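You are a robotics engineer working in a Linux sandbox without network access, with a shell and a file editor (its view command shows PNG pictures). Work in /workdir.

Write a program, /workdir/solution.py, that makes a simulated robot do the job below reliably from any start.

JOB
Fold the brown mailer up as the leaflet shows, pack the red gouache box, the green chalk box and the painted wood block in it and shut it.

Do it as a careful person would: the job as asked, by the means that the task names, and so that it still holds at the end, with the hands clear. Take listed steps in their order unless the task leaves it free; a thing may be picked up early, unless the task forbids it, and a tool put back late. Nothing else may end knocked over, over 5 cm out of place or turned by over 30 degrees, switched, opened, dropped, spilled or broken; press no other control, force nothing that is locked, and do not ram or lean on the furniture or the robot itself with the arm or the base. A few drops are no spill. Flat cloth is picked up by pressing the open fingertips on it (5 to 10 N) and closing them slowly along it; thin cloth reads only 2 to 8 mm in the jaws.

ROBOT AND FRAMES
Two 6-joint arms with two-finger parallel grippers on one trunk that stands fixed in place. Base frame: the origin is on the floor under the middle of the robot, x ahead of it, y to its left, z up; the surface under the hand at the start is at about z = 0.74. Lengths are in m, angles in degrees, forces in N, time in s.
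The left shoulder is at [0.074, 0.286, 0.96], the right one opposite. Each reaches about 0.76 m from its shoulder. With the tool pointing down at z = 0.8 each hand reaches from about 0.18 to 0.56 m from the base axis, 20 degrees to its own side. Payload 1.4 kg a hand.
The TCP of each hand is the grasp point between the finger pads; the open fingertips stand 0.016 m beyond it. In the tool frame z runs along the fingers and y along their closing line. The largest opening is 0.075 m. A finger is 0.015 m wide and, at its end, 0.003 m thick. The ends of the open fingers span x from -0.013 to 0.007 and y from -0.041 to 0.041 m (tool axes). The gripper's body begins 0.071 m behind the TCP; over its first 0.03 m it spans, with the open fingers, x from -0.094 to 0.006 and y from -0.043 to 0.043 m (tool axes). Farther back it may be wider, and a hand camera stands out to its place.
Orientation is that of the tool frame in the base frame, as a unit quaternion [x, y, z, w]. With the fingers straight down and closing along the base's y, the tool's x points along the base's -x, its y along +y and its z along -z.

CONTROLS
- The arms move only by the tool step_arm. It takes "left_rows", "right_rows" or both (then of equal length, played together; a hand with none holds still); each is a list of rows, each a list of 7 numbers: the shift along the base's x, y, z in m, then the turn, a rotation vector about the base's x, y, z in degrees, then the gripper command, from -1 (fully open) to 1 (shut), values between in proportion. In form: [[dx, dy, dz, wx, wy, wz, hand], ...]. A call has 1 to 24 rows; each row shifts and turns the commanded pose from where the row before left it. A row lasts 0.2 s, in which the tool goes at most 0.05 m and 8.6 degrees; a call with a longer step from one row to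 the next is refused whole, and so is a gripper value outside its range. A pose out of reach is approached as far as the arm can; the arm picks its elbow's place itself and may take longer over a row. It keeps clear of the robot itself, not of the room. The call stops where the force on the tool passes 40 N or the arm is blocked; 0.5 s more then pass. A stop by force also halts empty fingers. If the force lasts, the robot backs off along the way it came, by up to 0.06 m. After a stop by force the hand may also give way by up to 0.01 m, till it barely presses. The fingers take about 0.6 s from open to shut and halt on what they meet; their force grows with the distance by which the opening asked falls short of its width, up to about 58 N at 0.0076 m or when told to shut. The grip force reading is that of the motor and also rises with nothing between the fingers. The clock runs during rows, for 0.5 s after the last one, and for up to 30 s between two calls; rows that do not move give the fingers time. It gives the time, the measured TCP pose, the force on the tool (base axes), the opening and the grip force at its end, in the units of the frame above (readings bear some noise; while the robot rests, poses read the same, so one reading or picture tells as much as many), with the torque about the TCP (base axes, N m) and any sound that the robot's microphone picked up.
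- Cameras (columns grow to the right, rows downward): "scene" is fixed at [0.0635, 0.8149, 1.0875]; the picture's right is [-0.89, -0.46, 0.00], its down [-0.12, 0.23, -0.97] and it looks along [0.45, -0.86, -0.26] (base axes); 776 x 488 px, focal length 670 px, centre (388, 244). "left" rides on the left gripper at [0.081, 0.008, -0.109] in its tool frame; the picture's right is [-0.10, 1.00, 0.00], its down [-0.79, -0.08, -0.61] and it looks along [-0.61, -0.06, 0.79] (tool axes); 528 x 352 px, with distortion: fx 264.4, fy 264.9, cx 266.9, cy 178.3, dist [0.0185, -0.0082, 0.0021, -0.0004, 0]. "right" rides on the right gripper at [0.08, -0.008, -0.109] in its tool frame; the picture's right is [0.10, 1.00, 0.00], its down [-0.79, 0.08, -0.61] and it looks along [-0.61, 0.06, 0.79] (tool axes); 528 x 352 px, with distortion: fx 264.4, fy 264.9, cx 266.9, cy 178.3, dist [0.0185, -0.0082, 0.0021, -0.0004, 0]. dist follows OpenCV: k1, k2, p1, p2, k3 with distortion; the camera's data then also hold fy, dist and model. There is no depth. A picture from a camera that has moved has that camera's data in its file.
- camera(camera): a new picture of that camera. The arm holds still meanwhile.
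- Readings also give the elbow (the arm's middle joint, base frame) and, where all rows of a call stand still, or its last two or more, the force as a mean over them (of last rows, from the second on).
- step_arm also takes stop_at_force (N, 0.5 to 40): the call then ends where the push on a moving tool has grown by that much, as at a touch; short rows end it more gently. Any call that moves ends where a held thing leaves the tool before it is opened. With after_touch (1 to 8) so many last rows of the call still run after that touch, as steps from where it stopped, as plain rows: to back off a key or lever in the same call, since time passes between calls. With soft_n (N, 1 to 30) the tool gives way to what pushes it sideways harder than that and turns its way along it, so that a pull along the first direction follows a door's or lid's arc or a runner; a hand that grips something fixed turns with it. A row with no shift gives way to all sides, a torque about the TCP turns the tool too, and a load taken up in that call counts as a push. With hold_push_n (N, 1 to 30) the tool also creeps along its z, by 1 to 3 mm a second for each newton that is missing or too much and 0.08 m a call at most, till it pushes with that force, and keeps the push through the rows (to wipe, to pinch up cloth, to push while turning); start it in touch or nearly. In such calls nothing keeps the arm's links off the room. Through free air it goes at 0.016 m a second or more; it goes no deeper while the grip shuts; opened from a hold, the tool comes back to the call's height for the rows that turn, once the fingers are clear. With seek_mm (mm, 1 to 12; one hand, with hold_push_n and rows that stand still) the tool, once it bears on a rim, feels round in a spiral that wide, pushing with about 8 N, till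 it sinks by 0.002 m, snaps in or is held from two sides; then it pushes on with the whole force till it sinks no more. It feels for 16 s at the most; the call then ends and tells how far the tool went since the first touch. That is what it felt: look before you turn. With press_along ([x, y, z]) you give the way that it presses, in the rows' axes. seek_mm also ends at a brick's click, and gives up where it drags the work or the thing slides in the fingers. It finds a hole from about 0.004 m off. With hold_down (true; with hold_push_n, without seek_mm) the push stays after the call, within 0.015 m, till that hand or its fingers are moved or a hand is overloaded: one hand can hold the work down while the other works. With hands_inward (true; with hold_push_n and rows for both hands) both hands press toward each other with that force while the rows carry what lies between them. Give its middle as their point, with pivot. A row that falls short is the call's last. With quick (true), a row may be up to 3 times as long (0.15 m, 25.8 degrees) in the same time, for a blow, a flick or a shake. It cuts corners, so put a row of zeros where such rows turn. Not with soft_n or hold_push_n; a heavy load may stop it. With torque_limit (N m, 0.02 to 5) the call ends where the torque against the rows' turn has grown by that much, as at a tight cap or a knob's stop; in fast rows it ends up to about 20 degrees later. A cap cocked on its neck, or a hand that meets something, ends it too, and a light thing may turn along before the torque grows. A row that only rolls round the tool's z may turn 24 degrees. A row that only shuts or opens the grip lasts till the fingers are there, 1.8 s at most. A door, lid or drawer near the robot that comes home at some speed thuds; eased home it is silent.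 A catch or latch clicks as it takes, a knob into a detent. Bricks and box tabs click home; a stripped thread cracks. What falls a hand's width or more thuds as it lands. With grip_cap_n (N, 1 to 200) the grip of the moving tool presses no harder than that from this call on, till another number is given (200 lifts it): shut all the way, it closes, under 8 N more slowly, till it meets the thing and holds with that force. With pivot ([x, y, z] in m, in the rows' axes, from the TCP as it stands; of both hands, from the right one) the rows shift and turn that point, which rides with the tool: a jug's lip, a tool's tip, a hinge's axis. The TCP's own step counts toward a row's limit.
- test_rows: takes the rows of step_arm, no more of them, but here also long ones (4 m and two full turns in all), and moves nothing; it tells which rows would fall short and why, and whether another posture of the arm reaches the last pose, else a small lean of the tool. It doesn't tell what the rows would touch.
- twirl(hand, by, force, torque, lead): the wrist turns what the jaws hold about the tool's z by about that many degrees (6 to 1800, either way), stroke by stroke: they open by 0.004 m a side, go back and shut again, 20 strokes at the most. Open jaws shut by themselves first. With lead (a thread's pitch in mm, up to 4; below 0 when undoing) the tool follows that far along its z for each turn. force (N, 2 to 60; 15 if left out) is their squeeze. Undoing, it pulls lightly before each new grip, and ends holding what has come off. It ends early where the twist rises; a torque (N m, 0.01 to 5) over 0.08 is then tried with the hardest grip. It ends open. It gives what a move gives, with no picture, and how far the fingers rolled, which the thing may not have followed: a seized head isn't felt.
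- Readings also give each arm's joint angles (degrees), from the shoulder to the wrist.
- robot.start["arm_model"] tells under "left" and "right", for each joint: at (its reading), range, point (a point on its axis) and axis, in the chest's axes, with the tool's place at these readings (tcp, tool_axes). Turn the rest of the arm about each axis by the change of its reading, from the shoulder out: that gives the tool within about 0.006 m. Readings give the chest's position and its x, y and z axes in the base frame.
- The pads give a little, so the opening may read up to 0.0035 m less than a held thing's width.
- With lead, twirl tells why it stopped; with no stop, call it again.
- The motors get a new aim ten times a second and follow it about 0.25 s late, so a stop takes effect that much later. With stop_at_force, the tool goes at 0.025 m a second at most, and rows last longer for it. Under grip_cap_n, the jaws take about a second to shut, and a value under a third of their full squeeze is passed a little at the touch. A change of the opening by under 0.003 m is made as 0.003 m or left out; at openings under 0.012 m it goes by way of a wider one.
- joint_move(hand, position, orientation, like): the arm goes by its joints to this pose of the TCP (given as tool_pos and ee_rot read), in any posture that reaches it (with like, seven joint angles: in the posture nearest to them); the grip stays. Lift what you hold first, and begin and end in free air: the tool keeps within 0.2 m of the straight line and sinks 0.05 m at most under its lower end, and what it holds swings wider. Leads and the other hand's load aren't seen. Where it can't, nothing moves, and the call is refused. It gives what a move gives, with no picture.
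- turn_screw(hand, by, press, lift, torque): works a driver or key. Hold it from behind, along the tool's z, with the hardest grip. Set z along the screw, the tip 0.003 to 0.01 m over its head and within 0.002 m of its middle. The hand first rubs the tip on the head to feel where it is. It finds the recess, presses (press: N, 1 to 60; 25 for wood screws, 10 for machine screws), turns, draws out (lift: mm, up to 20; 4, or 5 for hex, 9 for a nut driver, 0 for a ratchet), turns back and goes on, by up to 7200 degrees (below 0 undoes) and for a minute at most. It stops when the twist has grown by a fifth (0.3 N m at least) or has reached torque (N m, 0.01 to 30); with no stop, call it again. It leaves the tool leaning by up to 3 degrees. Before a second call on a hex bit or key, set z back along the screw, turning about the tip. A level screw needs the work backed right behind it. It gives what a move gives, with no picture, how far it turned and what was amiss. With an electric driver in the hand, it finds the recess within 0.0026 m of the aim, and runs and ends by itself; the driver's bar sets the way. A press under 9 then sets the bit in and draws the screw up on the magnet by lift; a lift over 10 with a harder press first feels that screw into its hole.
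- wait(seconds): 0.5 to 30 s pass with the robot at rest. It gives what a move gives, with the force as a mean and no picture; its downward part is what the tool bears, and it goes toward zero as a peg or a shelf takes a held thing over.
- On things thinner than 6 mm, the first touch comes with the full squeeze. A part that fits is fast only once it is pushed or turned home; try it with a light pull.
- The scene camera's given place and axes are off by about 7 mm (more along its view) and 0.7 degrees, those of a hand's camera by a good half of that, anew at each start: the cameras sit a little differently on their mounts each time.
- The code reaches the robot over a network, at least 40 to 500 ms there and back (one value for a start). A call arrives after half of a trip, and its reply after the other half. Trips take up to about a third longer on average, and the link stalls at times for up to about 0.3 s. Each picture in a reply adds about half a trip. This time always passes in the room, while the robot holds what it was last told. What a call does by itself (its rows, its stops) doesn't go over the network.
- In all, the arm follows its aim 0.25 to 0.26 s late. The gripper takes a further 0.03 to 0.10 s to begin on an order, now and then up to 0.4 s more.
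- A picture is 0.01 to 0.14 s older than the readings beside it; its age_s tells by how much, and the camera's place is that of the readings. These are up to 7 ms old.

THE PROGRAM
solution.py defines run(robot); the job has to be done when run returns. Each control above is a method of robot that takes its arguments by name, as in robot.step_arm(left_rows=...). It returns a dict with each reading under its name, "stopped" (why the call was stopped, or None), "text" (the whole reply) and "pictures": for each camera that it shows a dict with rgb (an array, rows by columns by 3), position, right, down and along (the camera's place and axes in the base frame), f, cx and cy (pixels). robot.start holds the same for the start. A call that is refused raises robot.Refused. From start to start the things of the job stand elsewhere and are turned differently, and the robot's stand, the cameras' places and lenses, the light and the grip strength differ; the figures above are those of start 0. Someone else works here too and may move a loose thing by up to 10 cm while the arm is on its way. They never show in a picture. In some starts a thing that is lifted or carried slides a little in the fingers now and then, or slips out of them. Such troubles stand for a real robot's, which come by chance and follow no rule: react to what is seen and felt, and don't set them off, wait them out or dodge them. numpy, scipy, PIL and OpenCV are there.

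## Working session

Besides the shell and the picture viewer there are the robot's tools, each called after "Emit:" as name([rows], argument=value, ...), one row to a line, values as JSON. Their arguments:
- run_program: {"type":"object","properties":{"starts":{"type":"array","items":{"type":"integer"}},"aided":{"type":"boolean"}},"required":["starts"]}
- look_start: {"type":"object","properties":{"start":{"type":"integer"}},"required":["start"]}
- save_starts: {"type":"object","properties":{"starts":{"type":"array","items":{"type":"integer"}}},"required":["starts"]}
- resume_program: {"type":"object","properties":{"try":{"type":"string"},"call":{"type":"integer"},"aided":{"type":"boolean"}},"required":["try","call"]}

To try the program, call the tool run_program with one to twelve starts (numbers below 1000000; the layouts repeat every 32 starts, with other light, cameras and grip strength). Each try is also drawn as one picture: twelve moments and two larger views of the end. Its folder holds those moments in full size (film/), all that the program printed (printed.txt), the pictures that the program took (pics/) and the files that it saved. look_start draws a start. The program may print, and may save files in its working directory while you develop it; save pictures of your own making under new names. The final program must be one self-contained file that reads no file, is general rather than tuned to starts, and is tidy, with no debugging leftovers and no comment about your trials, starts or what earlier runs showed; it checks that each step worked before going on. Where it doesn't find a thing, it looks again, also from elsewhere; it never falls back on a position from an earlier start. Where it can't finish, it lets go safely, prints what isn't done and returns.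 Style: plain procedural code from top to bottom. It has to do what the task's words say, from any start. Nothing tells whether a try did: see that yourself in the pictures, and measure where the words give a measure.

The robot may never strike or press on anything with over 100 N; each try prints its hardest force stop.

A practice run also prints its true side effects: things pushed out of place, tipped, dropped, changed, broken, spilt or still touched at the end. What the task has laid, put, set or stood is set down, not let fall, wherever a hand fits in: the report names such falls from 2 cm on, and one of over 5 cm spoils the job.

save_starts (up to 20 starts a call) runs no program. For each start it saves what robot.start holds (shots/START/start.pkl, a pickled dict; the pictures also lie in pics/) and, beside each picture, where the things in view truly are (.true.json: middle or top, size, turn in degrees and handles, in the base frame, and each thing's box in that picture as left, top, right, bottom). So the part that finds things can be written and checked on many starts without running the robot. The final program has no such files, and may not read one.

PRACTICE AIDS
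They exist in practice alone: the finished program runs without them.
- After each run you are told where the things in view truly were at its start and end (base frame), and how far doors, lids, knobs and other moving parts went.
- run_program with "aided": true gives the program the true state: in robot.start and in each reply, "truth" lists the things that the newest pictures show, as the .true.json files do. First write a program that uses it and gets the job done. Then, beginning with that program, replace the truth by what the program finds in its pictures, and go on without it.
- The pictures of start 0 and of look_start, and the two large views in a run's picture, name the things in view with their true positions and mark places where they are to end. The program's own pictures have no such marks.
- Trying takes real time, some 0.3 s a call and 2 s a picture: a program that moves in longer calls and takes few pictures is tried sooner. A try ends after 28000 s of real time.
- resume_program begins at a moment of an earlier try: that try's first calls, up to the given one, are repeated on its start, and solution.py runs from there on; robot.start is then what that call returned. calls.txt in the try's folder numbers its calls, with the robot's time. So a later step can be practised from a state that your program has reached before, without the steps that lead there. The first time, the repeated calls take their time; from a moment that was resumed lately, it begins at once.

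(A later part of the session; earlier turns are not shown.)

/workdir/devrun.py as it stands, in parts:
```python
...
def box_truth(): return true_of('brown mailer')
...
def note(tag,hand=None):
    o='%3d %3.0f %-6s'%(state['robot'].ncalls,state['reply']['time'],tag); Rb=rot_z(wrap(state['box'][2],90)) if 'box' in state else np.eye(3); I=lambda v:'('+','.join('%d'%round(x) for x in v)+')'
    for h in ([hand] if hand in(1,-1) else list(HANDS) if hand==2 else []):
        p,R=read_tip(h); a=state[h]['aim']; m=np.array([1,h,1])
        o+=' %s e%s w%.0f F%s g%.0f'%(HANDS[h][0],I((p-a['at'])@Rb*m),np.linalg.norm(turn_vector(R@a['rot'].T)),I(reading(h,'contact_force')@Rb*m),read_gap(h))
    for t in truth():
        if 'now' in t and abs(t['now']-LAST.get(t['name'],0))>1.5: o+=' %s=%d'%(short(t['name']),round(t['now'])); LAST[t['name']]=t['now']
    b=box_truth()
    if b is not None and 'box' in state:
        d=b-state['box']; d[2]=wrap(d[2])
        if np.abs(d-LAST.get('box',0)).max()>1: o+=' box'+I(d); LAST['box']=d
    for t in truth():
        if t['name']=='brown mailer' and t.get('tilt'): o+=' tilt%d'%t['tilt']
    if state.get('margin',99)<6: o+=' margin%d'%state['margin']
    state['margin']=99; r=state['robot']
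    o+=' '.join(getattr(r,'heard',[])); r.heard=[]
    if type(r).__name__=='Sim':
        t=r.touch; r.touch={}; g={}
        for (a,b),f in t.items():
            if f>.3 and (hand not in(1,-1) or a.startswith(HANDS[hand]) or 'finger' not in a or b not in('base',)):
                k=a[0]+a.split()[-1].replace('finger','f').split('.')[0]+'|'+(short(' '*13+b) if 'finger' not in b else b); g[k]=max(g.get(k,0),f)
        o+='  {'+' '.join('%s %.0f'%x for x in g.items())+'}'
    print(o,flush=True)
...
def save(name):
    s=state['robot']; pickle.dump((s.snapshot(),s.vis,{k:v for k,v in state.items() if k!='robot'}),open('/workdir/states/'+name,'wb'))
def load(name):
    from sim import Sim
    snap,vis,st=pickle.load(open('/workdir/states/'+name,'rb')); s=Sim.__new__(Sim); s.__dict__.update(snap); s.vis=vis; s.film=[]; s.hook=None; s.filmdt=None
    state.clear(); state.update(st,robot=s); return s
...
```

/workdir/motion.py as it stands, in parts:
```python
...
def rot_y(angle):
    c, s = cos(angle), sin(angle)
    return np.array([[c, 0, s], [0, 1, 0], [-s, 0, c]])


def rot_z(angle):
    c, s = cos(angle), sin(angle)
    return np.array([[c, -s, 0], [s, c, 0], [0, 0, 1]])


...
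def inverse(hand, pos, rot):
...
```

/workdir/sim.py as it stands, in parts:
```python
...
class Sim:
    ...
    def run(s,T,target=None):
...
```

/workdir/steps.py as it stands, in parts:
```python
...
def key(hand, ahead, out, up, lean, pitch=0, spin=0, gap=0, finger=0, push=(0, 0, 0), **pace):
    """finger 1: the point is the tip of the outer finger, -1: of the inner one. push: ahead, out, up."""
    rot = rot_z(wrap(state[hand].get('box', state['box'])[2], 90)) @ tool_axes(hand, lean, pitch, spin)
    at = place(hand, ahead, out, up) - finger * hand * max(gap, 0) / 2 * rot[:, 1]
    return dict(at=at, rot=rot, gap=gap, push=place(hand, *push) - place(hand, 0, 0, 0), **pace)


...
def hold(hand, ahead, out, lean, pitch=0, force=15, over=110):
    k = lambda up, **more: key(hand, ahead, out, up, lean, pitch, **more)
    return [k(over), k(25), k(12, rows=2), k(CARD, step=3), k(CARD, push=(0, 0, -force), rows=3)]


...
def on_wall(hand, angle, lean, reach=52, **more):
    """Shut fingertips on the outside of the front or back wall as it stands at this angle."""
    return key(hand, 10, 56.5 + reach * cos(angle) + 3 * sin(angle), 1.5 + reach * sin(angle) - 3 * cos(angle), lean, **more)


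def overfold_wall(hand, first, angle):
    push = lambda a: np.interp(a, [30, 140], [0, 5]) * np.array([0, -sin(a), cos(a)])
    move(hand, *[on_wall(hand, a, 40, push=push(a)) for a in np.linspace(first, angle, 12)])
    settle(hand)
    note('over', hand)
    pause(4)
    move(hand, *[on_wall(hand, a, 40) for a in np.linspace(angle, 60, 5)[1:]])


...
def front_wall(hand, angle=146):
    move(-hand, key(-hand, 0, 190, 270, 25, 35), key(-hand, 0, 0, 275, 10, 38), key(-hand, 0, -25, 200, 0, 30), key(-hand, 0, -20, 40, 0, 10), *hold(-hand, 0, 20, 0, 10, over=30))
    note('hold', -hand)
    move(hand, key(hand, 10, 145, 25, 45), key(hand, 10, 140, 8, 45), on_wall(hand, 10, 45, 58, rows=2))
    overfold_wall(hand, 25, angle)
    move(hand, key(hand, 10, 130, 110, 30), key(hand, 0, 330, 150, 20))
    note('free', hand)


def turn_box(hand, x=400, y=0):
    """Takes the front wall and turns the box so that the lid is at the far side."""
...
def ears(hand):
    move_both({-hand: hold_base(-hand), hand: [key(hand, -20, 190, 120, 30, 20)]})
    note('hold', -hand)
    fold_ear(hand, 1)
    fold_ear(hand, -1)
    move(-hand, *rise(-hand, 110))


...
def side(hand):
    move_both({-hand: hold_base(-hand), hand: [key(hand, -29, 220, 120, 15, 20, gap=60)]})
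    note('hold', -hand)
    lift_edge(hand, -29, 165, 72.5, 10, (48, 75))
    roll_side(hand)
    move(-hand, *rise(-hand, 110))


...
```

```bash
cd /workdir && cat sim.py t1.py t2.py t3.py dry.py solution.py
```

```text
"""Home-made stand-in for the robot and the mailer, for designing motions."""
import numpy as np, mujoco, cv2, json, pickle, copy
from scipy.spatial import ConvexHull
from scipy.spatial.transform import Rotation as Rot
from dev import fk, ik, jac, Rz, R0
H=('left','right'); DT=0.001
def mirror(P): return [(-u,v) for u,v in P[::-1]]
def rect(u0,u1,v0,v1): return [(u0,v0),(u1,v0),(u1,v1),(u0,v1)]
# name: parent, pivot(u,v), axis, outline, hinge length
PAN={'base':(None,(0,0),None,rect(-90.7,90.7,-56.5,56.5),0),
 'front wall':('base',(0,-56.5),(-1,0,0),rect(-87.4,87.4,-125,-56.5),175),
 'back wall':('base',(0,56.5),(1,0,0),rect(-87.4,87.4,56.5,125.7),175),
 'lid':('back wall',(0,125.7),(1,0,0),rect(-79.7,79.7,125.7,235.3),160),
 'tuck flap':('lid',(0,235.3),(1,0,0),[(-76,235.3),(76,235.3),(76,282),(71,294),(59,299),(-59,299),(-71,294),(-76,282)],152)}
for sd,s in(('right',1),('left',-1)):
    f=(lambda P:P) if s>0 else mirror; ax=(0,-s,0)
    ear=[(87.4,60),(139,60),(141.5,62),(141.5,107),(118,122.5),(87.4,122.5)]
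    PAN[sd+' back ear']=('back wall',(87.4*s,91.7),ax,f(ear),63)
    PAN[sd+' front ear']=('front wall',(87.4*s,-91.7),ax,f([(u,-v) for u,v in ear[::-1]]),63)
    PAN[sd+' outer wall']=('base',(90.7*s,0),ax,f(rect(90.7,159.8,-57.5,57.5)),113)
    PAN[sd+' wall top']=(sd+' outer wall',(159.8*s,0),ax,f(rect(159.8,166.7,-52,52)),104)
    PAN[sd+' inner wall']=(sd+' wall top',(166.7*s,0),ax,f([(166.7,-52),(233,-51),(233,51),(166.7,52)]),104)
    PAN[sd+' lid wing']=('lid',(79.7*s,179),ax,f([(79.7,128),(100,131),(120,143),(135,160),(143,176),(143,208),(79.7,231)]),103)
ITEMS={'red gouache box':((78,46,17),(150,30,40)),'green chalk box':((72,42,16),(15,80,55)),'painted wood block':((66,50,16),(150,195,215))}
def fpiece(levels,s):
    return np.array([(x,s*y,z) for z,x0,y0,y1 in levels for x in(x0,6) for y in(y0,y1)])/1000
FING=[[(16,-5,0,2.2),(0,-24,0,4.8),(-10,-34,0,6.5)],[(-10,-34,0,6.5),(-20,-44,.3,10),(-34,-64,1,17)],[(-34,-64,1,17),(-46,-97,2,22),(-55,-97,2,24)],[(-55,-50,2,24),(-70,-50,2,24)]]
def box(c,h): return np.array([(c[0]+a*h[0],c[1]+b*h[1],c[2]+d*h[2]) for a in(-1,1) for b in(-1,1) for d in(-1,1)],float)
def cyl(a,b,r,n=8):
    a=np.array(a,float);b=np.array(b,float);d=(b-a)/np.linalg.norm(b-a);e=np.cross(d,[.3,.5,.8]);e/=np.linalg.norm(e);f=np.cross(d,e)
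    return np.array([p+r*(e*np.cos(t)+f*np.sin(t)) for p in(a,b) for t in np.arange(n)*2*np.pi/n])
def faces(V):
    h=ConvexHull(V); out={}
    for eq,s in zip(h.equations,h.simplices): out.setdefault(tuple(np.round(eq,4)),set()).update(s)
    F=[]
    for eq,ix in out.items():
        n=np.array(eq[:3]); P=V[list(ix)]; c=P.mean(0); e=P[0]-c; f=np.cross(n,e); F.append((n,P[np.argsort(np.arctan2((P-c)@f,(P-c)@e))]))
    return F
S=lambda x:' '.join('%.6g'%v for v in np.ravel(x))
CAMS={'left':([.081,.008,-.109],[[-.0995,.995,0],[-.7885,-.0789,-.6099],[-.6069,-.0607,.7925]]),'right':([.08,-.008,-.109],[[.0995,.995,0],[-.7885,.0789,-.6099],[-.6069,.0607,.7925]])}
class Refused(Exception): pass
class Sim:
    Refused=Refused
    def __init__(s,start=15,mailer=None,err=0,seed=0,mu=1.0,kc=1.5,keep=0.6,edge=None,items=None,aided=True,render=True,fric=1.0):
        rng=s.rng=np.random.default_rng(seed); st=pickle.load(open(f'/workdir/shots/{start}/start.pkl','rb')); T={}
        for c in('scene','left','right'):
            for t in json.load(open(f'/workdir/shots/{start}/pics/000_{c}.true.json'))['things']: T[t['name']]=t
        mx,my,yaw=mailer or (*T['brown mailer']['centre'][:2],T['brown mailer']['yaw'])
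        for n,(x,y,w) in zip(ITEMS,items or []): T[n]=dict(centre=[x,y],yaw=w)
        s.edge=edge or EDGE.get(start,mx-0.19); s.keep=keep; s.aided=aided; s.render=render; s.vis=[]; A=[]
        def geom(body,V,col,fr=0.5,mass=None,ct=1,ca=1,pr=0,name=''):
            n=len(A); A.append(f'<mesh name="m{n}" vertex="{S(V)}"/>'); s.vis.append((body,faces(np.array(V)),col,np.array(V)))
            return f'<geom name="{name}#{n}" type="mesh" mesh="m{n}" friction="{fr} .005 .0001" priority="{pr}" contype="{ct}" conaffinity="{ca}" mass="{mass or 0}"/>'
        W=f'<geom name="table" type="box" pos="{s.edge+.5} 0 .69" size=".5 .9 .05" friction=".6 .005 .0001"/>'; s.vis.append(('world',faces(box((s.edge+.5,0,.72),(.5,.9,.02))),(133,149,138),None))
        W+=geom('world',box((.045,0,.8615),(.105,.5,.0315)),(55,55,60),name='platform')
        lx=s.edge+.5; W+=geom('world',np.array([(lx+a,y,z) for y in(-.2,.2) for a,z in((0,.74),(.004,.74),(.17,1.02),(.174,1.02))]),(235,235,228),name='leaflet')
        I=lambda m,p=(0,0,0),i=1e-3:f'<inertial pos="{S(p)}" mass="{m}" diaginertia="{i} {i} {i}"/>'
        s.fr={}
        for h in H:
            g=1 if h=='right' else -1; ct=2 if g>0 else 4; kw=dict(ct=ct,ca=7-ct)
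            fl=np.radians([.3,1.45,1.0,1.7,1.5,1.8])*[80,80,80,10,10,10]*fric*(1+err*rng.uniform(-.2,.2,6)); s.fr[h]=fl
            J=lambda j,ax:f'<joint name="{h}{j}" axis="{S(ax)}" armature="{.032 if j<3 else .003}" damping="{5 if j<3 else 1.2}" frictionloss="{fl[j]}" solreffriction=".004 1" solimpfriction=".99 .999 .001" stiffness="{80 if j<3 else 10}" ref="{90 if j in(2,4) else 0}"/>'
            B=lambda n,p:f'<body name="{h}{n}" pos="{S(p)}" gravcomp="1">'
            W+=B(0,(.06,-.3*g,.96))+J(0,(0,0,g))+I(.3)+geom(h+'0',cyl((0,0,-.065),(0,0,.03),.04),(50,50,52),ct=0,ca=0)
            W+=B(1,(.02,0,0))+J(1,(0,1,0))+I(1.47,(0,0,.13),.01)+geom(h+'1',cyl((0,0,0),(0,0,.28),.035),(215,215,215),name=h+' upper',ct=0,ca=0)
            W+=B(2,(0,0,.264))+J(2,(0,1,0))+I(.98,(.12,0,.05),.006)+geom(h+'2',cyl((0,0,.05),(.245,0,.06),.032),(215,215,215),name=h+' fore',**kw)
            W+=B(3,(.245,0,.06))+J(3,(0,1,0))+I(.47,(.05,0,.04))+geom(h+'3',cyl((0,-.035,0),(0,.035,0),.032),(50,50,52),name=h+' wrist',**kw)+geom(h+'3',cyl((.074,0,.03),(.074,0,.095),.031),(50,50,52),name=h+' motor',**kw)
            W+=B(4,(.074,0,0))+J(4,(0,0,-g))+I(.4,(.01,0,0))+geom(h+'4',cyl((-.025,0,0),(.04,0,0),.029),(50,50,52),name=h+' wrist',**kw)
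            W+=B(5,(0,0,0))+J(5,(g,0,0))+I(.55,(.07,0,0))
            t=h+'tool'; W+=f'<body name="{t}" pos=".1663 0 -.044" xyaxes="0 0 -1 0 1 0" gravcomp="1">'
            W+=geom(t,box((-.044,0,-.078),(.05,.043,.007)),(50,50,52),name=h+' body',**kw)+geom(t,cyl((-.044,0,-.085),(-.044,0,-.128),.029),(50,50,52),name=h+' body',**kw)+geom(t,box((-.083,0,-.097),(.01,.012,.013)),(50,50,52),name=h+' body',**kw)
            n0=len(s.vis); W+=geom(t,cyl((-.02,0,-.122),(.08,-.008*g,-.122),.005,4),(50,50,52),name=h+' stalk',**kw)+geom(t,box((.089,-.008*g,-.12),(.014,.014,.014)),(50,50,52),name=h+' camera',**kw)
            s.__dict__.setdefault('own',{})[h]=(n0,n0+1)
            for k in(1,-1):
                W+=f'<body name="{h}f{k}" gravcomp="1"><joint name="{h}f{k}" type="slide" axis="0 {k} 0" armature=".3" damping="150"/>'+I(.07,(-.03,0,-.04),1e-4)+''.join(geom(f'{h}f{k}',fpiece(L,k),(45,45,48),fr=mu,pr=1,name=f'{h} finger{k}.{i}',**kw) for i,L in enumerate(FING))+'</body>'
            W+='</body>'*7
        def panel(n):
            par,pv,ax,P,L=PAN[n]; P=np.array(P,float); V=np.array([(*(p-pv),z) for p in P for z in(-1.5,1.5)])/1000; m=ConvexHull(P).volume*.45e-6
            if par: o=f'<body name="{n}" pos="{S((np.array(pv)-PAN[par][1])/1000)} 0"><joint name="{n}" axis="{S(ax)}" stiffness="{kc*L/1000}" damping="{L*2e-5}" armature="2e-5" range="{-60 if n=='tuck flap' else -2 if n=='lid' else -30} 178"/>'
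            else: o=f'<body name="base" pos="{mx} {my} .7415" euler="0 0 {yaw}"><freejoint/>'
            return o+geom(n,V,(195,160,118),fr=.4,mass=m,name=n)+''.join(panel(c) for c in PAN if PAN[c][0]==n)+'</body>'
        W+=panel('base')
        for n,(sz,col) in ITEMS.items():
            t=T[n]; W+=f'<body name="{n}" pos="{S(t["centre"][:2])} {.74+sz[2]/2000}" euler="0 0 {t["yaw"]}"><freejoint/>'+geom(n,box((0,0,0),np.array(sz)/2000),col,mass=.05,name=n)+'</body>'
        X=''.join(f'<exclude body1="{a}" body2="{b}"/>' for sd in H for a,b in[(sd+' outer wall',sd+' inner wall'),('back wall',sd+' lid wing'),(sd+' back ear',sd+' lid wing'),(sd+' back ear','lid'),(sd+' back ear',sd+' front ear')])
        E=''.join(f'<joint joint1="{h}f1" joint2="{h}f-1" solref=".003 1" solimp=".99 .999 .001"/>' for h in H)
        s.m=m=mujoco.MjModel.from_xml_string(f'<mujoco><option timestep="{DT}" integrator="implicitfast" cone="elliptic" impratio="20" noslip_iterations="2"><flag multiccd="enable"/></option><default><geom solref=".003 1" solimp=".97 .995 .0005"/></default><asset>{"".join(A)}</asset><worldbody>{W}</worldbody><contact>{X}</contact><equality>{E}</equality></mujoco>')
        s.d=d=mujoco.MjData(m); s.qa={h:[m.joint(f'{h}{j}').qposadr[0] for j in range(6)] for h in H}
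        s.fa={h:[(m.joint(f'{h}f{k}').qposadr[0],m.joint(f'{h}f{k}').dofadr[0]) for k in(1,-1)] for h in H}
        s.cr=[n for n in PAN if n!='base']; s.ca=np.array([m.joint(n).qposadr[0] for n in s.cr]); s.cd=np.array([m.joint(n).dofadr[0] for n in s.cr])
        s.off={}; s.mount={}; s.cmd={}; s.g={}; s.gs={}; s.qc={}
        for h in H:
            s.cmd[h]=(np.array(st[h+'_tool_pos']),Rot.from_quat(st[h+'_ee_rot']).as_matrix()); q=ik(h,*s.cmd[h])[0]; s.qc[h]=q
            o=rng.normal(0,2.3,6)*[.6,.5,.7,1.2,1,1.2]; J=jac(h,ik(h,np.array([.36,.1 if h=='left' else -.1,.78]),np.diag([-1.,1,-1]))[0])[:3,:3]; Jf=jac(h,ik(h,np.array([.36,.1 if h=='left' else -.1,.78]),np.diag([-1.,1,-1]))[0])[:3]
            o[:3]-=np.degrees(np.linalg.solve(J,Jf@np.radians(o)-rng.normal(0,.003,3))); s.off[h]=o*err
            s.mount[h]=(err*rng.normal(0,.0023,3),Rot.from_rotvec(err*rng.normal(0,.25,3),degrees=True).as_matrix())
            d.qpos[s.qa[h]]=m.qpos_spring[s.qa[h]]=np.radians(q+s.off[h]); s.g[h]=-1; s.gs[h]=.075
            for a,_ in s.fa[h]: d.qpos[a]=.0375
        s.scene={k:v for k,v in st['pictures']['scene'].items() if k!='rgb'}; s.mount['scene']=(err*rng.normal(0,.004,3),Rot.from_rotvec(err*rng.normal(0,.4,3),degrees=True).as_matrix())
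        s.lock={h:False for h in H}; s.sounds=[]; s.t=0; s.queue=[]; s.film=[]; s.filmdt=None; s.touch={}; s.peak=0; s.cap={h:58 for h in H}; s.F={h:np.zeros(3) for h in H}; s.ncalls=0; s.amin=np.zeros(len(s.cr)); s.amax=np.zeros(len(s.cr)); s.hook=None
        s.gname=[m.geom(i).name.split('#')[0] for i in range(m.ngeom)]
        mujoco.mj_forward(m,d); s.run(.1); s.t=0; s.start=s.reply(); s.start['pictures']={c:s.picture(c) for c in('scene',)+H} if render else {}
    def ang(s): return dict(zip(s.cr,np.degrees(s.d.qpos[s.ca])))
    def run(s,T,target=None):
        m,d=s.m,s.d; n=int(round(T/.005)); q0=dict(s.qc); f6=np.zeros(6)
        for i in range(n):
            if target: s.qc={h:q0[h]+(target[h]-q0[h])*(i+1)/n for h in H}
            s.queue.append((dict(s.qc),dict(s.g))); qc,g=s.queue[0] if len(s.queue)<30 else s.queue.pop(0)
            for h in H:
                m.qpos_spring[s.qa[h]]=np.radians(qc[h]+s.off[h]); want=.0375*(1-g[h]) if g[h]<1 else -.008
                s.gs[h]+=np.clip(want-s.gs[h],-.000625,.000625); gap=sum(d.qpos[a] for a,_ in s.fa[h])
                f=np.clip(7600*(s.gs[h]-gap),-s.cap[h],58)+(20000*-gap if gap<0 else 0)
                for _,a in s.fa[h]: d.qfrc_applied[a]=f
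            th=d.qpos[s.ca]; r=m.qpos_spring[s.ca]; y=np.radians(17); sg=np.sign(th); A=np.abs(th); r=r*sg
            slow=np.minimum(s.keep*A,A-y); fast=np.minimum(slow,s.keep*.85*(A-y)); r=np.where((slow>r)&(A>y),r+(slow-r)*.005/3.5,r); r=np.where(A>y,np.maximum(r,fast),r); r=r*sg
            back=np.radians(31); r=np.where(r>0,np.minimum(r,np.maximum(th+back,0)),np.maximum(r,np.minimum(th-back,0))); m.qpos_spring[s.ca]=r
            s.amin=np.minimum(s.amin,th); s.amax=np.maximum(s.amax,th)
            for h in H:
                i0,i1,i2=[s.cr.index(h+x) for x in(' outer wall',' wall top',' inner wall')]; a=th[[i0,i1,i2]]
                tip=-69.1*np.cos(a[0])-6.9*np.cos(a[0]+a[1])-67*np.cos(a.sum()); z=69.1*np.sin(a[0])+6.9*np.sin(a[0]+a[1])+67*np.sin(a.sum())
                if not s.lock[h] and a.sum()>4.3 and tip<10.5 and z<5:
                    s.lock[h]=True; s.sounds.append('click')
                    for k in(i0,i1,i2): j=m.joint(s.cr[k]); j.stiffness[0]=3; m.dof_damping[s.cd[k]]=.02
                if s.lock[h]: m.qpos_spring[s.ca[[i0,i1,i2]]]=np.pi/2
            mujoco.mj_step(m,d,5); s.t+=.005
            if i%4==0:
                F={h:np.zeros(3) for h in H}
                for k in range(d.ncon):
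                    c=d.contact[k]; a,b=s.gname[c.geom1],s.gname[c.geom2]
                    ra,rb=[x.split()[-1].startswith(('finger','body','camera','stalk','wrist','motor','fore')) for x in(a,b)]
                    if ra or rb or 'leaflet' in(a,b) or 'platform' in(a,b):
                        mujoco.mj_contactForce(m,d,k,f6); f=c.frame.reshape(3,3).T@f6[:3]
                        if ra: F[a.split()[0]]-=f
                        if rb: F[b.split()[0]]+=f
                        key=(a,b) if ra else (b,a); s.touch[key]=max(s.touch.get(key,0),f6[0])
                s.F=F; s.peak=max(s.peak,*[np.linalg.norm(f) for f in F.values()])
            if s.filmdt and s.t>=len(s.film)*s.filmdt+s.film0: s.film.append((s.t,d.xpos.copy(),d.xmat.copy(),s.ang()))
    def record(s,dt): s.film=[]; s.filmdt=dt; s.film0=s.t
    def q(s,h): return np.degrees(s.d.qpos[s.qa[h]])-s.off[h]
    def gap(s,h): return max(0,sum(s.d.qpos[a] for a,_ in s.fa[h]))
    def truth(s):
        out=[]
        for n,b in[('brown mailer','base')]+[(n,n) for n in ITEMS]:
            b=s.d.body(b); R=b.xmat.reshape(3,3); out.append(dict(name=n,centre=b.xpos.tolist(),yaw=round(float(np.degrees(np.arctan2(R[1,0],R[0,0]))),1),tilt=round(float(np.degrees(np.arccos(min(1,R[2,2]))))),size=list(np.array(ITEMS.get(n,[(181,113,3)])[0])/1000)))
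        return out+[dict(name='brown mailer '+n,now=round(float(a),1)) for n,a in s.ang().items()]
    def reply(s,stopped=None,note=''):
        r=dict(stopped=stopped,time=round(s.t,1),pictures={},text='time: %.1f'%s.t+note+(''.join('\nsound: '+x for x in s.sounds))); s.sounds=[]
        for h in H:
            q=s.q(h); p,R=fk(h,q); r.update({h+'_tool_pos':np.round(p,4).tolist(),h+'_ee_rot':np.round(Rot.from_matrix(R).as_quat(),3).tolist(),h+'_contact_force':np.round(s.F[h],1).tolist(),h+'_finger_gap':round(s.gap(h),4),h+'_gripper_force':round(max(0,-s.d.qfrc_applied[s.fa[h][0][1]]),1),h+'_joint angles':np.round(np.insert(q,2,0),1).tolist()})
        if s.aided: r['truth']=s.truth()
        s.ncalls+=1
        if s.hook: s.hook(s)
        return r
    def step_arm(s,left_rows=None,right_rows=None,grip_cap_n=None,stop_at_force=None):
        rows={h:v for h,v in zip(H,(left_rows,right_rows)) if v}; n=len(next(iter(rows.values()))); assert 1<=n<=24 and all(len(v)==n for v in rows.values())
        for h,v in rows.items():
            if grip_cap_n: s.cap[h]=min(58,grip_cap_n)
            for x in v:
                if np.linalg.norm(x[:3])>.05 or np.linalg.norm(x[3:6])>8.6 or abs(x[6])>1: raise Refused('row too long')
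        s.run(.1); note=''
        for i in range(n):
            tg=dict(s.qc)
            for h,v in rows.items():
                x=v[i]; c=(s.cmd[h][0]+x[:3],Rot.from_rotvec(x[3:6],degrees=True).as_matrix()@s.cmd[h][1]); q,mg=ik(h,*c)
                if mg<0: note+=f'\n{h} hand out of reach, approached as far as the arm can: row {i+1} {q}'; continue
                s.cmd[h]=c; tg[h]=q; s.g[h]=x[6]
            s.run(.2,tg)
            if note: break
        s.run(.5); return s.reply(note=note)
    def wait(s,seconds): s.run(seconds); return s.reply()
    def camera(s,camera):
        s.run(.1); r=dict(stopped=None,text='taken',pictures={camera:s.picture(camera) if s.render else None}); s.ncalls+=1
        if s.aided: r['truth']=s.truth()
        return r
    def picture(s,c):
        dp,dR=s.mount[c]
        if c=='scene':
            cam=dict(s.scene); A=dR@np.array([cam['right'],cam['down'],cam['along']]).T; p=cam['position']+dp; size=(776,488); skip=()
        else:
            pc,Ac=map(np.array,CAMS[c]); p,R=fk(c,s.q(c)); A=R@Ac.T
            cam=dict(position=p+R@pc,right=A[:,0],down=A[:,1],along=A[:,2],f=264.4,fy=264.4,cx=266.9,cy=178.3,dist=np.zeros(5),age_s=.03)
            p,R=fk(c,s.q(c)+s.off[c]); p=p+R@(pc+dp); A=R@dR@Ac.T; size=(528,352); skip=s.own[c]
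        im=s.draw(p,A,cam['f']*2,(cam['cx']*2+.5,cam['cy']*2+.5),(size[0]*2,size[1]*2),skip=skip)
        im=cv2.GaussianBlur(cv2.resize(im,size,interpolation=cv2.INTER_AREA),(0,0),.6)+s.rng.normal(0,2.5,(size[1],size[0],3))
        cam['rgb']=np.clip(im,0,255).astype('u1'); return cam
    def draw(s,p,A,f,c,size,xs=None,skip=(),outline=False):
        xp,xm=xs or (s.d.xpos,s.d.xmat); im=np.full((size[1],size[0],3),(170,165,160),'f4'); Z=np.zeros((size[1],size[0]),'f4'); light=np.array([-.35,.45,.82])
        X=((np.arange(size[0])-c[0])/f).astype('f4'); Y=((np.arange(size[1])-c[1])/f).astype('f4')
        for k,(b,F,col,_) in enumerate(s.vis):
            if k in skip: continue
            i=s.m.body(b).id; R=xm[i].reshape(3,3); Rc=A.T@R; t=A.T@(xp[i]-p)
            for n,P in F:
                Q=P@Rc.T+t; nc=Rc@n; dd=nc@Q[0]
                if dd>-1e-6 or Q[:,2].max()<.02: continue
                if Q[:,2].min()<.02:
                    L=[]
                    for a,e in zip(Q,np.roll(Q,-1,0)):
                        if a[2]>=.02: L.append(a)
                        if (a[2]>=.02)!=(e[2]>=.02): L.append(a+(e-a)*(.02-a[2])/(e[2]-a[2]))
                    Q=np.array(L)
                g=Q[:,:2]/Q[:,2:]*f+c; x0,y0=np.maximum(np.floor(g.min(0)).astype(int),0); x1,y1=np.minimum(np.ceil(g.max(0)).astype(int)+1,size)
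                if x1<=x0 or y1<=y0: continue
                mk=np.zeros((y1-y0,x1-x0),'u1'); pts=np.round((g-(x0,y0))*16).astype('i4'); cv2.fillConvexPoly(mk,pts,1,shift=4)
                if outline: cv2.polylines(mk,[pts],True,2,shift=4)
                w=np.minimum((nc[0]*X[None,x0:x1]+nc[1]*Y[y0:y1,None]+nc[2])/dd,1/Q[:,2].min()); ok=(mk>0)&(w>Z[y0:y1,x0:x1]); Z[y0:y1,x0:x1][ok]=w[ok]
                sh=.55+.2*(R@n)[2]+.3*max(0,(R@n)@light); sh*=.45 if b in PAN and abs(n[2])<.5 else 1
                cc=np.array(col)*sh*(2.2 if outline and col[0]<60 and b not in ITEMS else 1)
                if outline and b.startswith('left') and b not in PAN: cc=cc*(.8,.9,1.35)
                im[y0:y1,x0:x1][ok]=cc
                if outline: im[y0:y1,x0:x1][ok&(mk==2)]=cc*.6
        return im
    def view(s,az=200,el=30,dist=.6,at=None,size=(400,320),xs=None):
        at=(xs[0] if xs else s.d.xpos)[s.m.body('base').id]+[0,0,.06] if at is None else np.array(at); a,e=np.radians([az,el]); z=-np.array([np.cos(a)*np.cos(e),np.sin(a)*np.cos(e),np.sin(e)]); x=np.cross(z,[0,0,1]); x/=np.linalg.norm(x)
        return np.clip(s.draw(at-z*dist,np.c_[x,np.cross(z,x),z],size[0]*1.45,(size[0]/2,size[1]/2),size,xs,skip=(1,),outline=True),0,255).astype('u1')[...,::-1].copy()
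    def sheet(s,name='v/f.png',n=12,cols=4,t0=None,t1=None,**kw):
        F=[f for f in s.film if (t0 is None or f[0]>=t0) and (t1 is None or f[0]<=t1)]; ims=[]
        for i in np.linspace(0,len(F)-1,n).round().astype(int):
            t,xp,xm,a=F[i]; im=s.view(xs=(xp,xm),**kw); cv2.putText(im,'%.1f'%t,(4,16),0,.55,(0,0,255),2); ims.append(im)
        cv2.imwrite('/workdir/'+name,np.vstack([np.hstack(ims[i:i+cols]) for i in range(0,n,cols)]))
    def touched(s,least=.05):
        t=s.touch; s.touch={}; p=s.peak; s.peak=0; return 'peak %.0f '%p+'; '.join(f'{a}|{b} {f:.1f}' for (a,b),f in t.items() if f>least)
    def snapshot(s): return copy.deepcopy({k:v for k,v in s.__dict__.items() if k not in('vis','film','hook')})
    def restore(s,snap): s.__dict__.update(copy.deepcopy(snap))
EDGE={0:.28,1:.25,4:.16,6:.15,9:.29,11:.14,13:.2,17:.19,20:.245,22:.3,27:.25,29:.12,15:.235}
from devrun import *
from sim import Sim
s=Sim(15,mailer=(.40,-.05,0),items=FAR,render=False); local(s)
try:
    s.record(.5); back_wall(1); save('back'); front_wall(-1); save('front'); turn_box(1); save('turned')
except Trouble as e: print(e)
s.sheet(az=175,el=15,dist=.8,at=(.4,.03,.86),t0=38,n=16)
from devrun import *
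s=load('turned'); state['box']=box_truth()
ears(1); state['box']=box_truth(); ears(-1); save('ears')
from devrun import *
s=load('ears'); state['box']=box_truth(); s.record(.2); t0=s.t; note('start')
try:
    side(-1); t=s.t
except Trouble as e: print(e); t=s.t
s.sheet(az=180,el=8,dist=.42,at=(.4,-.13,.81),n=12,t0=t0+28.5,t1=t-3)
"""run solution.py on the stand-in through the same wrapper"""
import sys,os,runpy,io,contextlib; sys.path.insert(0,'/workdir')
from sim import Sim
class W:
    def __init__(s,r): s.r=r
    def __getattr__(s,n): return getattr(s.r,n)
os.makedirs('/tmp/dry',exist_ok=True); os.chdir('/tmp/dry'); b=io.StringIO()
with contextlib.redirect_stdout(b): runpy.run_path('/workdir/solution.py')['run'](W(Sim(int(sys.argv[1]),err=1)))
print(b.getvalue().strip())
import sys; sys.path.insert(0,'/workdir')
from devrun import *
import re
def go():
    r=state['robot'].r; out=[]
    move(-1,dict(at=[380,-330,900],rot=tool_axes(-1,0,20),gap=0))
    for L in [(0,10,0,0),(12,0,0,0),(10,20,0,0),(45,0,0,0),(10,20,0,60),(20,10,-90,0)]:
        move(1,dict(at=[390,20,830],rot=tool_axes(1,*L[:3]),gap=L[3]),dict(rows=3))
        for R in [(-16,10,0),(0,20,0),(26,0,0),(45,0,0),(46,40,0),(46,-12,-90),(10,10,-90)]:
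            for dx,dz in [(0,0),(0,35),(-60,35),(60,35),(0,120)]:
                p0,R0=state[-1]['command']; Rt=tool_axes(-1,*R); p=np.array([390+dx,-230,830+dz])-16*Rt[:,2]
                rows=[[*((p-p0)/1000),*turn_vector(Rt@R0.T),1]]+[[0,.012,0,0,0,0,1]]*23
                t=r.test_rows(right_rows=[list(map(float,x)) for x in rows])['text']
                out.append((L,R,dx,dz,state[1]['command'],read_pose(1),p,Rt,t))
    pickle.dump(out,open('guard.pkl','wb')); print(out[0][-1]); print(out[12][-1])
def run(robot): guarded(robot,go)
```

```bash
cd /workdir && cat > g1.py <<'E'
import pickle,re,numpy as np
from motion import *
D=pickle.load(open('runs/028_start15/guard.pkl','rb'))
print(len(D)); print(D[0][-1]); 
for L in dict.fromkeys(d[0] for d in D):
    print('L',L)
    for R in dict.fromkeys(d[1] for d in D):
        o=[]
        for d in D:
            if d[0]==L and d[1]==R:
                m=re.search(r'row (\d+): (.*?)(;|\n|$)(.*?short by ([\d.]+))?',d[-1])
                if not m: o.append('  none'); continue
                o.append('%4d%s'%(250-12*(int(m[1])-1)+(float(m[5])*1000 if m[5] else 0),' ' if 'other arm' in m[2] else '?'))
        print('   R',str(R).ljust(16),*o)
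E
python3 g1.py
```

```text
210
right hand would fall short: row 6, 7, 8, 9, 10, 11, 12, 13, 14, 15, 16, 17, 18, 19, 20, 21, 22, 23, 24 (row 6: the arm would meet the other arm; short by 0.008 m and 0.0 degrees; no clear posture reaches the last pose from here)
L (0, 10, 0, 0)
   R (-16, 10, 0)      198   192   167   162   152 
   R (0, 20, 0)        136   128   108   120   105 
   R (26, 0, 0)         51    45    58    32    76 
   R (45, 0, 0)          0     0     7   -15    53 
   R (46, 40, 0)        none   none   none  -18     7 
   R (46, -12, -90)     35    54    37    74   255?
   R (10, 10, -90)     139   136   109   141   121 
L (12, 0, 0, 0)
   R (-16, 10, 0)      142   139   125   138   107?
   R (0, 20, 0)         81    85    36    80    53 
   R (26, 0, 0)         27    18     4     9    18 
   R (45, 0, 0)         none   none   none   none   -2 
   R (46, 40, 0)        none   none   none   none   none
   R (46, -12, -90)      7    13   -16    41   255?
   R (10, 10, -90)      88    97    33   101    80 
L (10, 20, 0, 0)
   R (-16, 10, 0)      146   145   165    97   115 
   R (0, 20, 0)        116   107    86    73    83 
   R (26, 0, 0)          4    -4    32    none   44 
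   R (45, 0, 0)         none   none  -14    none   15 
   R (46, 40, 0)        none   none   none  -21   -15 
   R (46, -12, -90)    -14     0    19    none  255?
   R (10, 10, -90)     130   127    94    90   123 
L (45, 0, 0, 0)
   R (-16, 10, 0)       42    35    37    67?   99?
   R (0, 20, 0)         -3   -15    none   none   none
   R (26, 0, 0)         none   none   none   none   none
   R (45, 0, 0)         none   none   none   none   none
   R (46, 40, 0)        none   none   none   none   none
   R (46, -12, -90)     none   none   none   none  255?
   R (10, 10, -90)      10    -1    none   -5   -11 
L (10, 20, 0, 60)
   R (-16, 10, 0)      152   148   167    94   118 
   R (0, 20, 0)        117   107    88    77    83 
   R (26, 0, 0)         11     6    34    none   51 
   R (45, 0, 0)         none   none  -12    none   23 
   R (46, 40, 0)        none   none   none  -17    -8 
   R (46, -12, -90)    -13    22    19    none  255?
   R (10, 10, -90)     136   127   101    97   124 
L (20, 10, -90, 0)
   R (-16, 10, 0)      159   148   190    97   131 
   R (0, 20, 0)        125   113   108    80   100 
   R (26, 0, 0)         18    17    39    none   64 
   R (45, 0, 0)         none   none   -5    none   37 
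   R (46, 40, 0)        none   none   none   -3    15 
   R (46, -12, -90)      7    42    35    none  255?
   R (10, 10, -90)     144   135   111   110   142 
```

```bash
cd /workdir && cat > g2.py <<'E'
import pickle,re,numpy as np
from motion import *
from scipy.optimize import least_squares
np.set_printoptions(precision=0,suppress=True,linewidth=200)
D=pickle.load(open('runs/028_start15/guard.pkl','rb'))
S=[];N=[]
def frames(hand,p,R):
    q,_=inverse(hand,p,R)
    rot=rot_z(-hand*q[0]); pos=np.array([60,300*hand,960.])+rot@[20,0,0]; rot=rot@rot_y(q[1]); el=pos+rot@[0,0,264]; rot=rot@rot_y(q[2]-90); w4=el+rot@[245,0,60]; R3=rot
    rot=rot@rot_y(q[3]); w5=w4+rot@[74,0,0]
    return el,w4,R3,w5,rot,p,R
for L,R,dx,dz,cmd,rd,p,Rt,t in D:
    m=re.search(r'row (\d+): (.*?)(;|\n|$)(.*?short by ([\d.]+))?',t)
    if not m: N.append((frames(1,*cmd),frames(-1,p+[0,276,0],Rt))); continue
    if 'other arm' not in m[2]: continue
    y=12*(int(m[1])-1)-(float(m[5])*1000 if m[5] else 0)
    S.append((frames(1,*cmd),frames(-1,p+[0,y,0],Rt),L,R,dx,dz))
def stack(A): return [np.array([a[i] for a in A]) for i in range(7)]
FL,FR=stack([s[0] for s in S]),stack([s[1] for s in S]); NL,NR=stack([s[0] for s in N]),stack([s[1] for s in N])
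T=np.linspace(0,1,7)
def balls(F,x,hand):
    el,w4,R3,w5,R4,p,R=F; P=[];r=[]
    def cap(a,b,r0,r1=None):
        for t in T: P.append(a+t*(b-a)); r.append(r0+t*((r0 if r1 is None else r1)-r0))
    tool=lambda v:p+R@np.array(v,float)
    cap(el,w4,x[0]); cap(w4,w5,x[1]); cap(w5,w5+R4@np.array([0,0,x[2]]),x[3])
    cap(w5,tool([-44,0,x[4]]),x[5])
    cap(tool([x[6],0,x[7]]),tool([x[8],0,x[9]]),x[10],x[11])
    cap(tool([81,8*hand,-109]),tool([x[13],0,-115]),x[12])
    cap(tool([x[14],x[15],x[16]]),tool([x[14],-x[15],x[16]]),x[17])
    return np.stack(P,1),np.array(r)
def dist(A,B,x,arg=False):
    a,r=balls(A,x,1); b,_=balls(B,x,-1); d=np.linalg.norm(a[:,:,None]-b[:,None],axis=-1)-r[:,None]-r
    d=d.reshape(len(d),-1)
    return (np.array(np.unravel_index(d.argmin(1),(len(r),len(r)))).T//7) if arg else d.min(1)
x0=np.array([40,45,60,40,-90,50,-44,-60,0,0,40,12,20,40,-44,25,-75,30.])
best=None
rng=np.random.default_rng(0)
for i in range(40):
    f=least_squares(lambda x:np.r_[dist(FL,FR,x),np.minimum(dist(NL,NR,x),0),(x-x0)/30],x0+rng.normal(0,10,len(x0))*(i>0),loss='soft_l1',f_scale=2)
    if best is None or f.cost<best.cost: best=f
x=best.x; e=dist(FL,FR,x); print(x,e.std(),abs(e).max(),np.minimum(dist(NL,NR,x),0).min())
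import collections; print(collections.Counter(map(lambda a:tuple(map(int,sorted(a))),dist(FL,FR,x,True))))
for s,v,a in zip(S,e,dist(FL,FR,x,True)):
    if abs(v)>7: print(s[2:],round(v),a)
E
timeout 500 python3 g2.py
```

```text
(no output)
```

```bash
cd /workdir && nproc && sed -i 's/range(40)/range(6)/; s/f_scale=2)/f_scale=2,max_nfev=25)/' g2.py && time OMP_NUM_THREADS=1 timeout 300 python3 g2.py
```

```text
2
[ 42.  49.  52.  44. -96.   7. -92. -37. -50.   3.   7. -48.   2.  40. -24.  45. -68.   5.] 5.820856466027863 21.85220283882684 -5.9808573469149735
Counter({(2, 2): 58, (1, 2): 40, (2, 6): 17, (2, 4): 9, (1, 4): 9, (1, 6): 2, (6, 6): 2, (0, 2): 2, (4, 6): 1, (3, 4): 1, (4, 4): 1})
((0, 10, 0, 0), (-16, 10, 0), 60, 35) -11 [2 1]
((0, 10, 0, 0), (-16, 10, 0), 0, 120) 9 [1 2]
((0, 10, 0, 0), (0, 20, 0), 0, 120) 10 [1 6]
((0, 10, 0, 0), (26, 0, 0), 0, 35) -10 [2 2]
((0, 10, 0, 0), (26, 0, 0), 0, 120) 8 [2 6]
((0, 10, 0, 0), (45, 0, 0), 0, 35) -8 [2 2]
((0, 10, 0, 0), (45, 0, 0), 0, 120) 13 [2 6]
((0, 10, 0, 0), (46, 40, 0), 60, 35) -9 [2 2]
((0, 10, 0, 0), (10, 10, -90), 0, 120) -9 [1 4]
((12, 0, 0, 0), (0, 20, 0), 0, 35) 7 [1 2]
((12, 0, 0, 0), (0, 20, 0), 0, 120) 8 [1 2]
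((12, 0, 0, 0), (10, 10, -90), 0, 35) 9 [1 2]
((12, 0, 0, 0), (10, 10, -90), 0, 120) 11 [1 4]
((10, 20, 0, 0), (-16, 10, 0), 0, 35) -7 [2 2]
((10, 20, 0, 0), (-16, 10, 0), 60, 35) -16 [2 1]
((10, 20, 0, 0), (0, 20, 0), 60, 35) -12 [2 1]
((10, 20, 0, 0), (26, 0, 0), 0, 35) -7 [2 1]
((10, 20, 0, 0), (45, 0, 0), -60, 35) 9 [2 2]
((10, 20, 0, 0), (10, 10, -90), 60, 35) -10 [2 1]
((45, 0, 0, 0), (0, 20, 0), 0, 0) 8 [1 2]
((45, 0, 0, 0), (10, 10, -90), 0, 0) 10 [1 2]
((45, 0, 0, 0), (10, 10, -90), 60, 35) -9 [1 4]
((10, 20, 0, 60), (-16, 10, 0), 0, 35) -8 [2 2]
((10, 20, 0, 60), (-16, 10, 0), 60, 35) -22 [2 1]
((10, 20, 0, 60), (0, 20, 0), 60, 35) -10 [2 1]
((10, 20, 0, 60), (10, 10, -90), 0, 0) 8 [2 2]
((20, 10, -90, 0), (-16, 10, 0), 0, 35) -13 [2 2]
((20, 10, -90, 0), (-16, 10, 0), -60, 35) 11 [2 2]
((20, 10, -90, 0), (-16, 10, 0), 60, 35) -17 [2 1]
((20, 10, -90, 0), (0, 20, 0), 60, 35) -15 [2 1]
real	0m57.813s
user	0m47.018s
sys	0m10.512s
```

```bash
cd /workdir && cat > guard.py <<'E'
import numpy as np
from motion import *
X=[42,49,52,44]
T=np.linspace(0,1,6)
def balls(hand,p,R):
    q,_=inverse(hand,p,R)
    rot=rot_z(-hand*q[0]); pos=np.array([60,300*hand,960.])+rot@[20,0,0]; rot=rot@rot_y(q[1]); el=pos+rot@[0,0,264]; rot=rot@rot_y(q[2]-90); w4=el+rot@[245,0,60]
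    rot=rot@rot_y(q[3]); w5=w4+rot@[74,0,0]; P=[];r=[]
    def cap(a,b,r0,r1=None):
        for t in T: P.append(a+t*(b-a)); r.append(r0+t*((r0 if r1 is None else r1)-r0))
    tool=lambda *v:p+R@np.array(v,float)
    cap(el,w4,42); cap(w4,w5,49); cap(w5,w5+rot@[0,0,52],44); cap(w5,tool(-44,0,-96),33)
    cap(tool(-44,0,-50),tool(0,0,10),15,3); cap(tool(81,8*hand,-115),tool(30,0,-120),18,6)
    for x in(0,-44,-88): cap(tool(x,42,-75),tool(x,-42,-75),7)
    return np.array(P),np.array(r)
def clearance(L,R):
    a,r=balls(1,*L); b,_=balls(-1,*R); return (np.linalg.norm(a[:,None]-b,axis=-1)-r[:,None]-r).min()
E
python3 - <<'E'
s=open('/workdir/sim.py').read()
s=s.replace("            s.run(.2,tg)\n","            s.clear=min(getattr(s,'clear',999),guard.clearance(*[(1000*s.cmd[h][0],s.cmd[h][1]) for h in H]))\n            s.run(.2,tg)\n").replace("from dev import","import guard\nfrom dev import")
open('/workdir/sim.py','w').write(s)
s=open('/workdir/devrun.py').read()
s=s.replace("        t=r.touch; r.touch={}; g={}\n","        if getattr(r,'clear',999)<45: o+=' CLEAR%d'%r.clear\n        r.clear=999; t=r.touch; r.touch={}; g={}\n")
open('/workdir/devrun.py','w').write(s)
s=open('/workdir/steps.py').read()
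s=s.replace("key(-hand, 0, -20, 40, 0, 10), *hold(-hand, 0, 20, 0, 10, over=30))","key(-hand, -15, -20, 40, 0, 30), *hold(-hand, -15, 20, 0, 30, over=30))")
open('/workdir/steps.py','w').write(s)
E
time python3 t1.py
```

```text
  5  15 top    r e(-2,1,0) w0 F(0,6,2) g60 F=43  {rf-1|table 8 rf-1|F 8}
  8  25 top    r e(-2,-7,-11) w2 F(0,3,0) g60 F=75  {rf-1|F 8 rf1|F 1 rf-1|table 8}
  9  27 set    r e(1,4,0) w1 F(0,0,0) g60 F=33  {rf-1|F 5}
 13  43 top    l e(-1,1,0) w0 F(0,6,3) g60 T=44  {lf1|base 8 lf-1|base 8 rf1|Lid 9 rf-1|Lid 9 lf1|table 15 lf1|T 9}
 16  53 top    l e(1,-9,-5) w2 F(0,3,-1) g60 T=77 CLEAR41  {lf1|T 10 rf1|Lid 9 rf-1|Lid 9 lf1|table 12}
 17  55 set    l e(1,4,0) w1 F(0,0,0) g60 T=34  {lf1|T 5 rf1|Lid 9 rf-1|Lid 9}
 18  60 hold   r e(2,3,1) w0 F(-1,3,20) g0 F=26 box(2,3,0)  {rf1|Lid 9 rf-1|Lid 9 rf-1|rfe 1 rbody|F 3 rf-1|F 1 rf1|base 10 rf-1|base 9}
 19  65 pinch  l e(-1,-1,0) w0 F(-1,1,0) g3 Lid=2 T=40  {rbody|F 2 rf-1|F 1 lf1|T 8 lf-1|T 13}
 20  68 up     l e(-1,9,-5) w2 F(0,2,-2) g3 B=72 Lid=14 T=-13 tilt1  {lf1|T 9 lf-1|T 9 rbody|F 4 rf-1|F 1}
 22  73 let go l e(2,1,4) w1 F(0,0,0) g40 B=32 Lid=-2 T=17  {lf1|T 9 lf-1|T 9 rf-1|F 2 rbody|F 7}
 23  78 under  l e(0,1,-1) w0 F(0,1,0) g0 F=24 B=60 Lid=13  {rbody|F 2 rf-1|F 1 lbody|T 1 lbody|Lid 1 lbody|rW 0}
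 26  83 over   l e(2,7,0) w2 F(-2,15,4) g0 B=139 Lid=2 rbe=-4 lbe=-4  {lbody|Lid 1 rbody|F 17 rf-1|F 1 lbody|rW 1 lf-1|B 9 lf1|B 4}
 29  90 free   l e(1,3,0) w1 F(0,0,0) g0 F=21 B=79 Lid=0 rbe=0 lbe=0 box(2,1,0)  {lf1|B 5 lf-1|B 11 rbody|F 17}
 32 101 hold   l e(2,2,3) w0 F(0,2,27) g0 F=33  {rbody|F 2 lf1|base 13 lf-1|base 14}
 36 109 over   r e(3,1,4) w1 F(1,4,12) g0 F=139 rfe=-4 lfe=-4 box(3,2,0) CLEAR21  {rf1|F 6 rf-1|F 6}
 39 117 free   r e(0,3,0) w1 F(0,0,0) g0 F=80 rfe=0 lfe=0 box(4,4,1) CLEAR22  {rf1|F 6 rf-1|F 6}
 40 121 grip   l e(1,0,2) w1 F(0,0,1) g3 F=90 box(6,-2,0)  {lf1|base 14 lf-1|base 15 lf-1|F 9 lf1|F 6}
 41 125 turned l e(6,-1,2) w1 F(0,0,0) g3 box(6,-5,1)  {lf1|F 9 lf-1|F 9}
 42 128 free   l e(4,-1,4) w1 F(0,0,0) g40 F=80  {lf1|F 8 lf-1|F 8}
real	1m4.941s
user	1m4.390s
sys	0m0.181s
```

```bash
cd /workdir && python3 - <<'E'
s=open('/workdir/steps.py').read()
s=s.replace("return key(hand, 10, 56.5 + reach","return key(hand, 20, 56.5 + reach")
s=s.replace("def overfold_wall(hand, first, angle):","def overfold_wall(hand, first, angle, lean=40):").replace("on_wall(hand, a, 40, push","on_wall(hand, a, lean, push").replace("on_wall(hand, a, 40) for","on_wall(hand, a, lean) for")
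s=s.replace("overfold_wall(hand, 25, angle)","overfold_wall(hand, 25, angle, 48)").replace("key(-hand, -15, -20, 40, 0, 30), *hold(-hand, -15, 20, 0, 30, over=30))","key(-hand, -20, -20, 40, 0, 30), *hold(-hand, -20, 20, 0, 30, over=30))")
s=s.replace("key(hand, 10, 145, 25, 45), key(hand, 10, 140, 8, 45)","key(hand, 20, 145, 25, 45), key(hand, 20, 140, 8, 45)")
open('/workdir/steps.py','w').write(s)
E
cat > t1b.py <<'E'
from devrun import *
s=load('back'); front_wall(-1); save('front'); turn_box(1); save('turned')
state['box']=box_truth(); ears(1); state['box']=box_truth(); ears(-1); save('ears'); state['box']=box_truth(); side(1)
E
time python3 t1b.py
```

```text
 32 101 hold   l e(2,2,3) w0 F(-2,2,26) g0 F=33 B=79 T=18 box(2,1,0)  {rbody|F 2 lf1|base 14 lf-1|base 14}
 36 108 over   r e(3,1,4) w1 F(2,4,13) g0 F=139 rfe=-4 lfe=-4 box(3,3,0) CLEAR39  {rf1|F 6 rf-1|F 6}
 39 117 free   r e(0,3,0) w1 F(0,0,0) g0 F=80 rfe=0 lfe=0 box(4,4,1) CLEAR39  {rf1|F 6 rf-1|F 6}
 40 121 grip   l e(1,0,2) w1 F(0,0,1) g3 F=90 box(6,-2,0)  {lf1|base 14 lf-1|base 15 lf-1|F 9 lf1|F 6}
 41 125 turned l e(6,-1,2) w1 F(0,0,0) g3 box(6,-5,1)  {lf1|F 9 lf-1|F 9}
 42 128 free   l e(4,-1,4) w1 F(0,0,0) g40 F=80 box(7,-5,0)  {lf1|F 9 lf-1|F 8}
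 43 133 hold   r e(-3,-3,2) w1 F(-2,1,23) g0 box(0,0,0)  {rf1|base 12 rf-1|base 11}
 46 140 over   l e(1,0,0) w1 F(-2,2,3) g0 B=78 lbe=148 box(1,0,0)  {lf-1|lbe 3}
 48 147 free   l e(2,2,1) w0 F(0,0,0) g0 B=79 lbe=84 box(2,0,-1)  {lf-1|lbe 3}
 51 157 over   l e(-3,-3,5) w1 F(1,4,0) g0 F=71 lfe=148 box(4,-1,-1)  {lf1|lfe 2 rf-1|F 1 lf-1|lfe 6}
 53 164 free   l e(3,2,2) w1 F(0,0,0) g0 F=80 lfe=86  {lf-1|lfe 3 lf1|lfe 0}
 56 172 hold   l e(-1,-1,2) w0 F(-3,2,28) g0 box(0,0,0)  {lf1|base 28 lf-1|base 2}
 59 180 over   r e(-12,4,-19) w5 F(-2,2,3) g0 B=87 rbe=135 rW=-2 box(2,1,1)  {rf1|rbe 2 rf-1|rbe 3 rf1|rW 1}
 61 187 free   r e(1,2,1) w0 F(0,0,0) g0 B=79 rbe=75 rW=0 box(4,1,1)  {rf1|rW 1 rf1|rbe 3 rf-1|rbe 2 rf1|base 8 rf-1|base 5}
 64 197 over   r e(-4,3,1) w1 F(1,4,1) g0 F=75 rfe=149 box(5,1,1)  {rf-1|rfe 3 rf1|rfe 4}
 66 204 free   r e(3,2,2) w1 F(0,0,0) g0 F=80 rfe=88  {rf1|rfe 3 rf-1|rfe 3}
 69 212 hold   r e(-1,-1,2) w0 F(-2,2,26) g0 box(0,0,0)  {rf1|base 15 rf-1|base 15}
 71 220 top    l e(-1,-5,1) w1 F(0,4,3) g60 lt=21 lI=30  {lf1|table 15 lf1|lI 8 lf-1|lI 1}
 74 231 top    l e(0,-8,-6) w2 F(1,1,1) g60 lt=40 lI=40 box(2,0,0)  {lf1|lI 8 lf1|table 18}
 75 233 set    l e(0,4,0) w1 F(0,0,0) g60 lt=14 lI=14  {lf1|lI 2}
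 77 239 60     l e(1,2,0) w1 F(0,1,0) g55 lO=61 lt=35 lI=31  {lf-1|lI 2}
 78 241 90     l e(1,1,2) w0 F(-1,1,2) g70 lbe=89 lfe=89 lO=87 lt=48 lI=40  {lf-1|lI 2}
 79 242 135    l e(3,-5,7) w1 F(0,0,3) g54 lt=59 lI=67  {lf-1|lI 3}
 80 244 162    l e(3,-3,17) w1 F(3,2,5) g30 lO=89 lt=50 lI=100 CLEAR43  {lf-1|lI 9 lf1|lO 11}
 81 246 pinch  l e(3,-3,18) w1 F(-8,3,19) g18 lI=116  {lf1|lO 14 lf-1|lI 26}
 82 248 free   l e(4,-1,5) w1 F(0,0,0) g30 lbe=84 lfe=86 lO=51 lt=29 lI=62 box(1,1,0)  {lf1|lO 10 lf-1|lI 23 lf1|lt 5}
real	0m49.309s
user	0m48.995s
sys	0m0.129s
```

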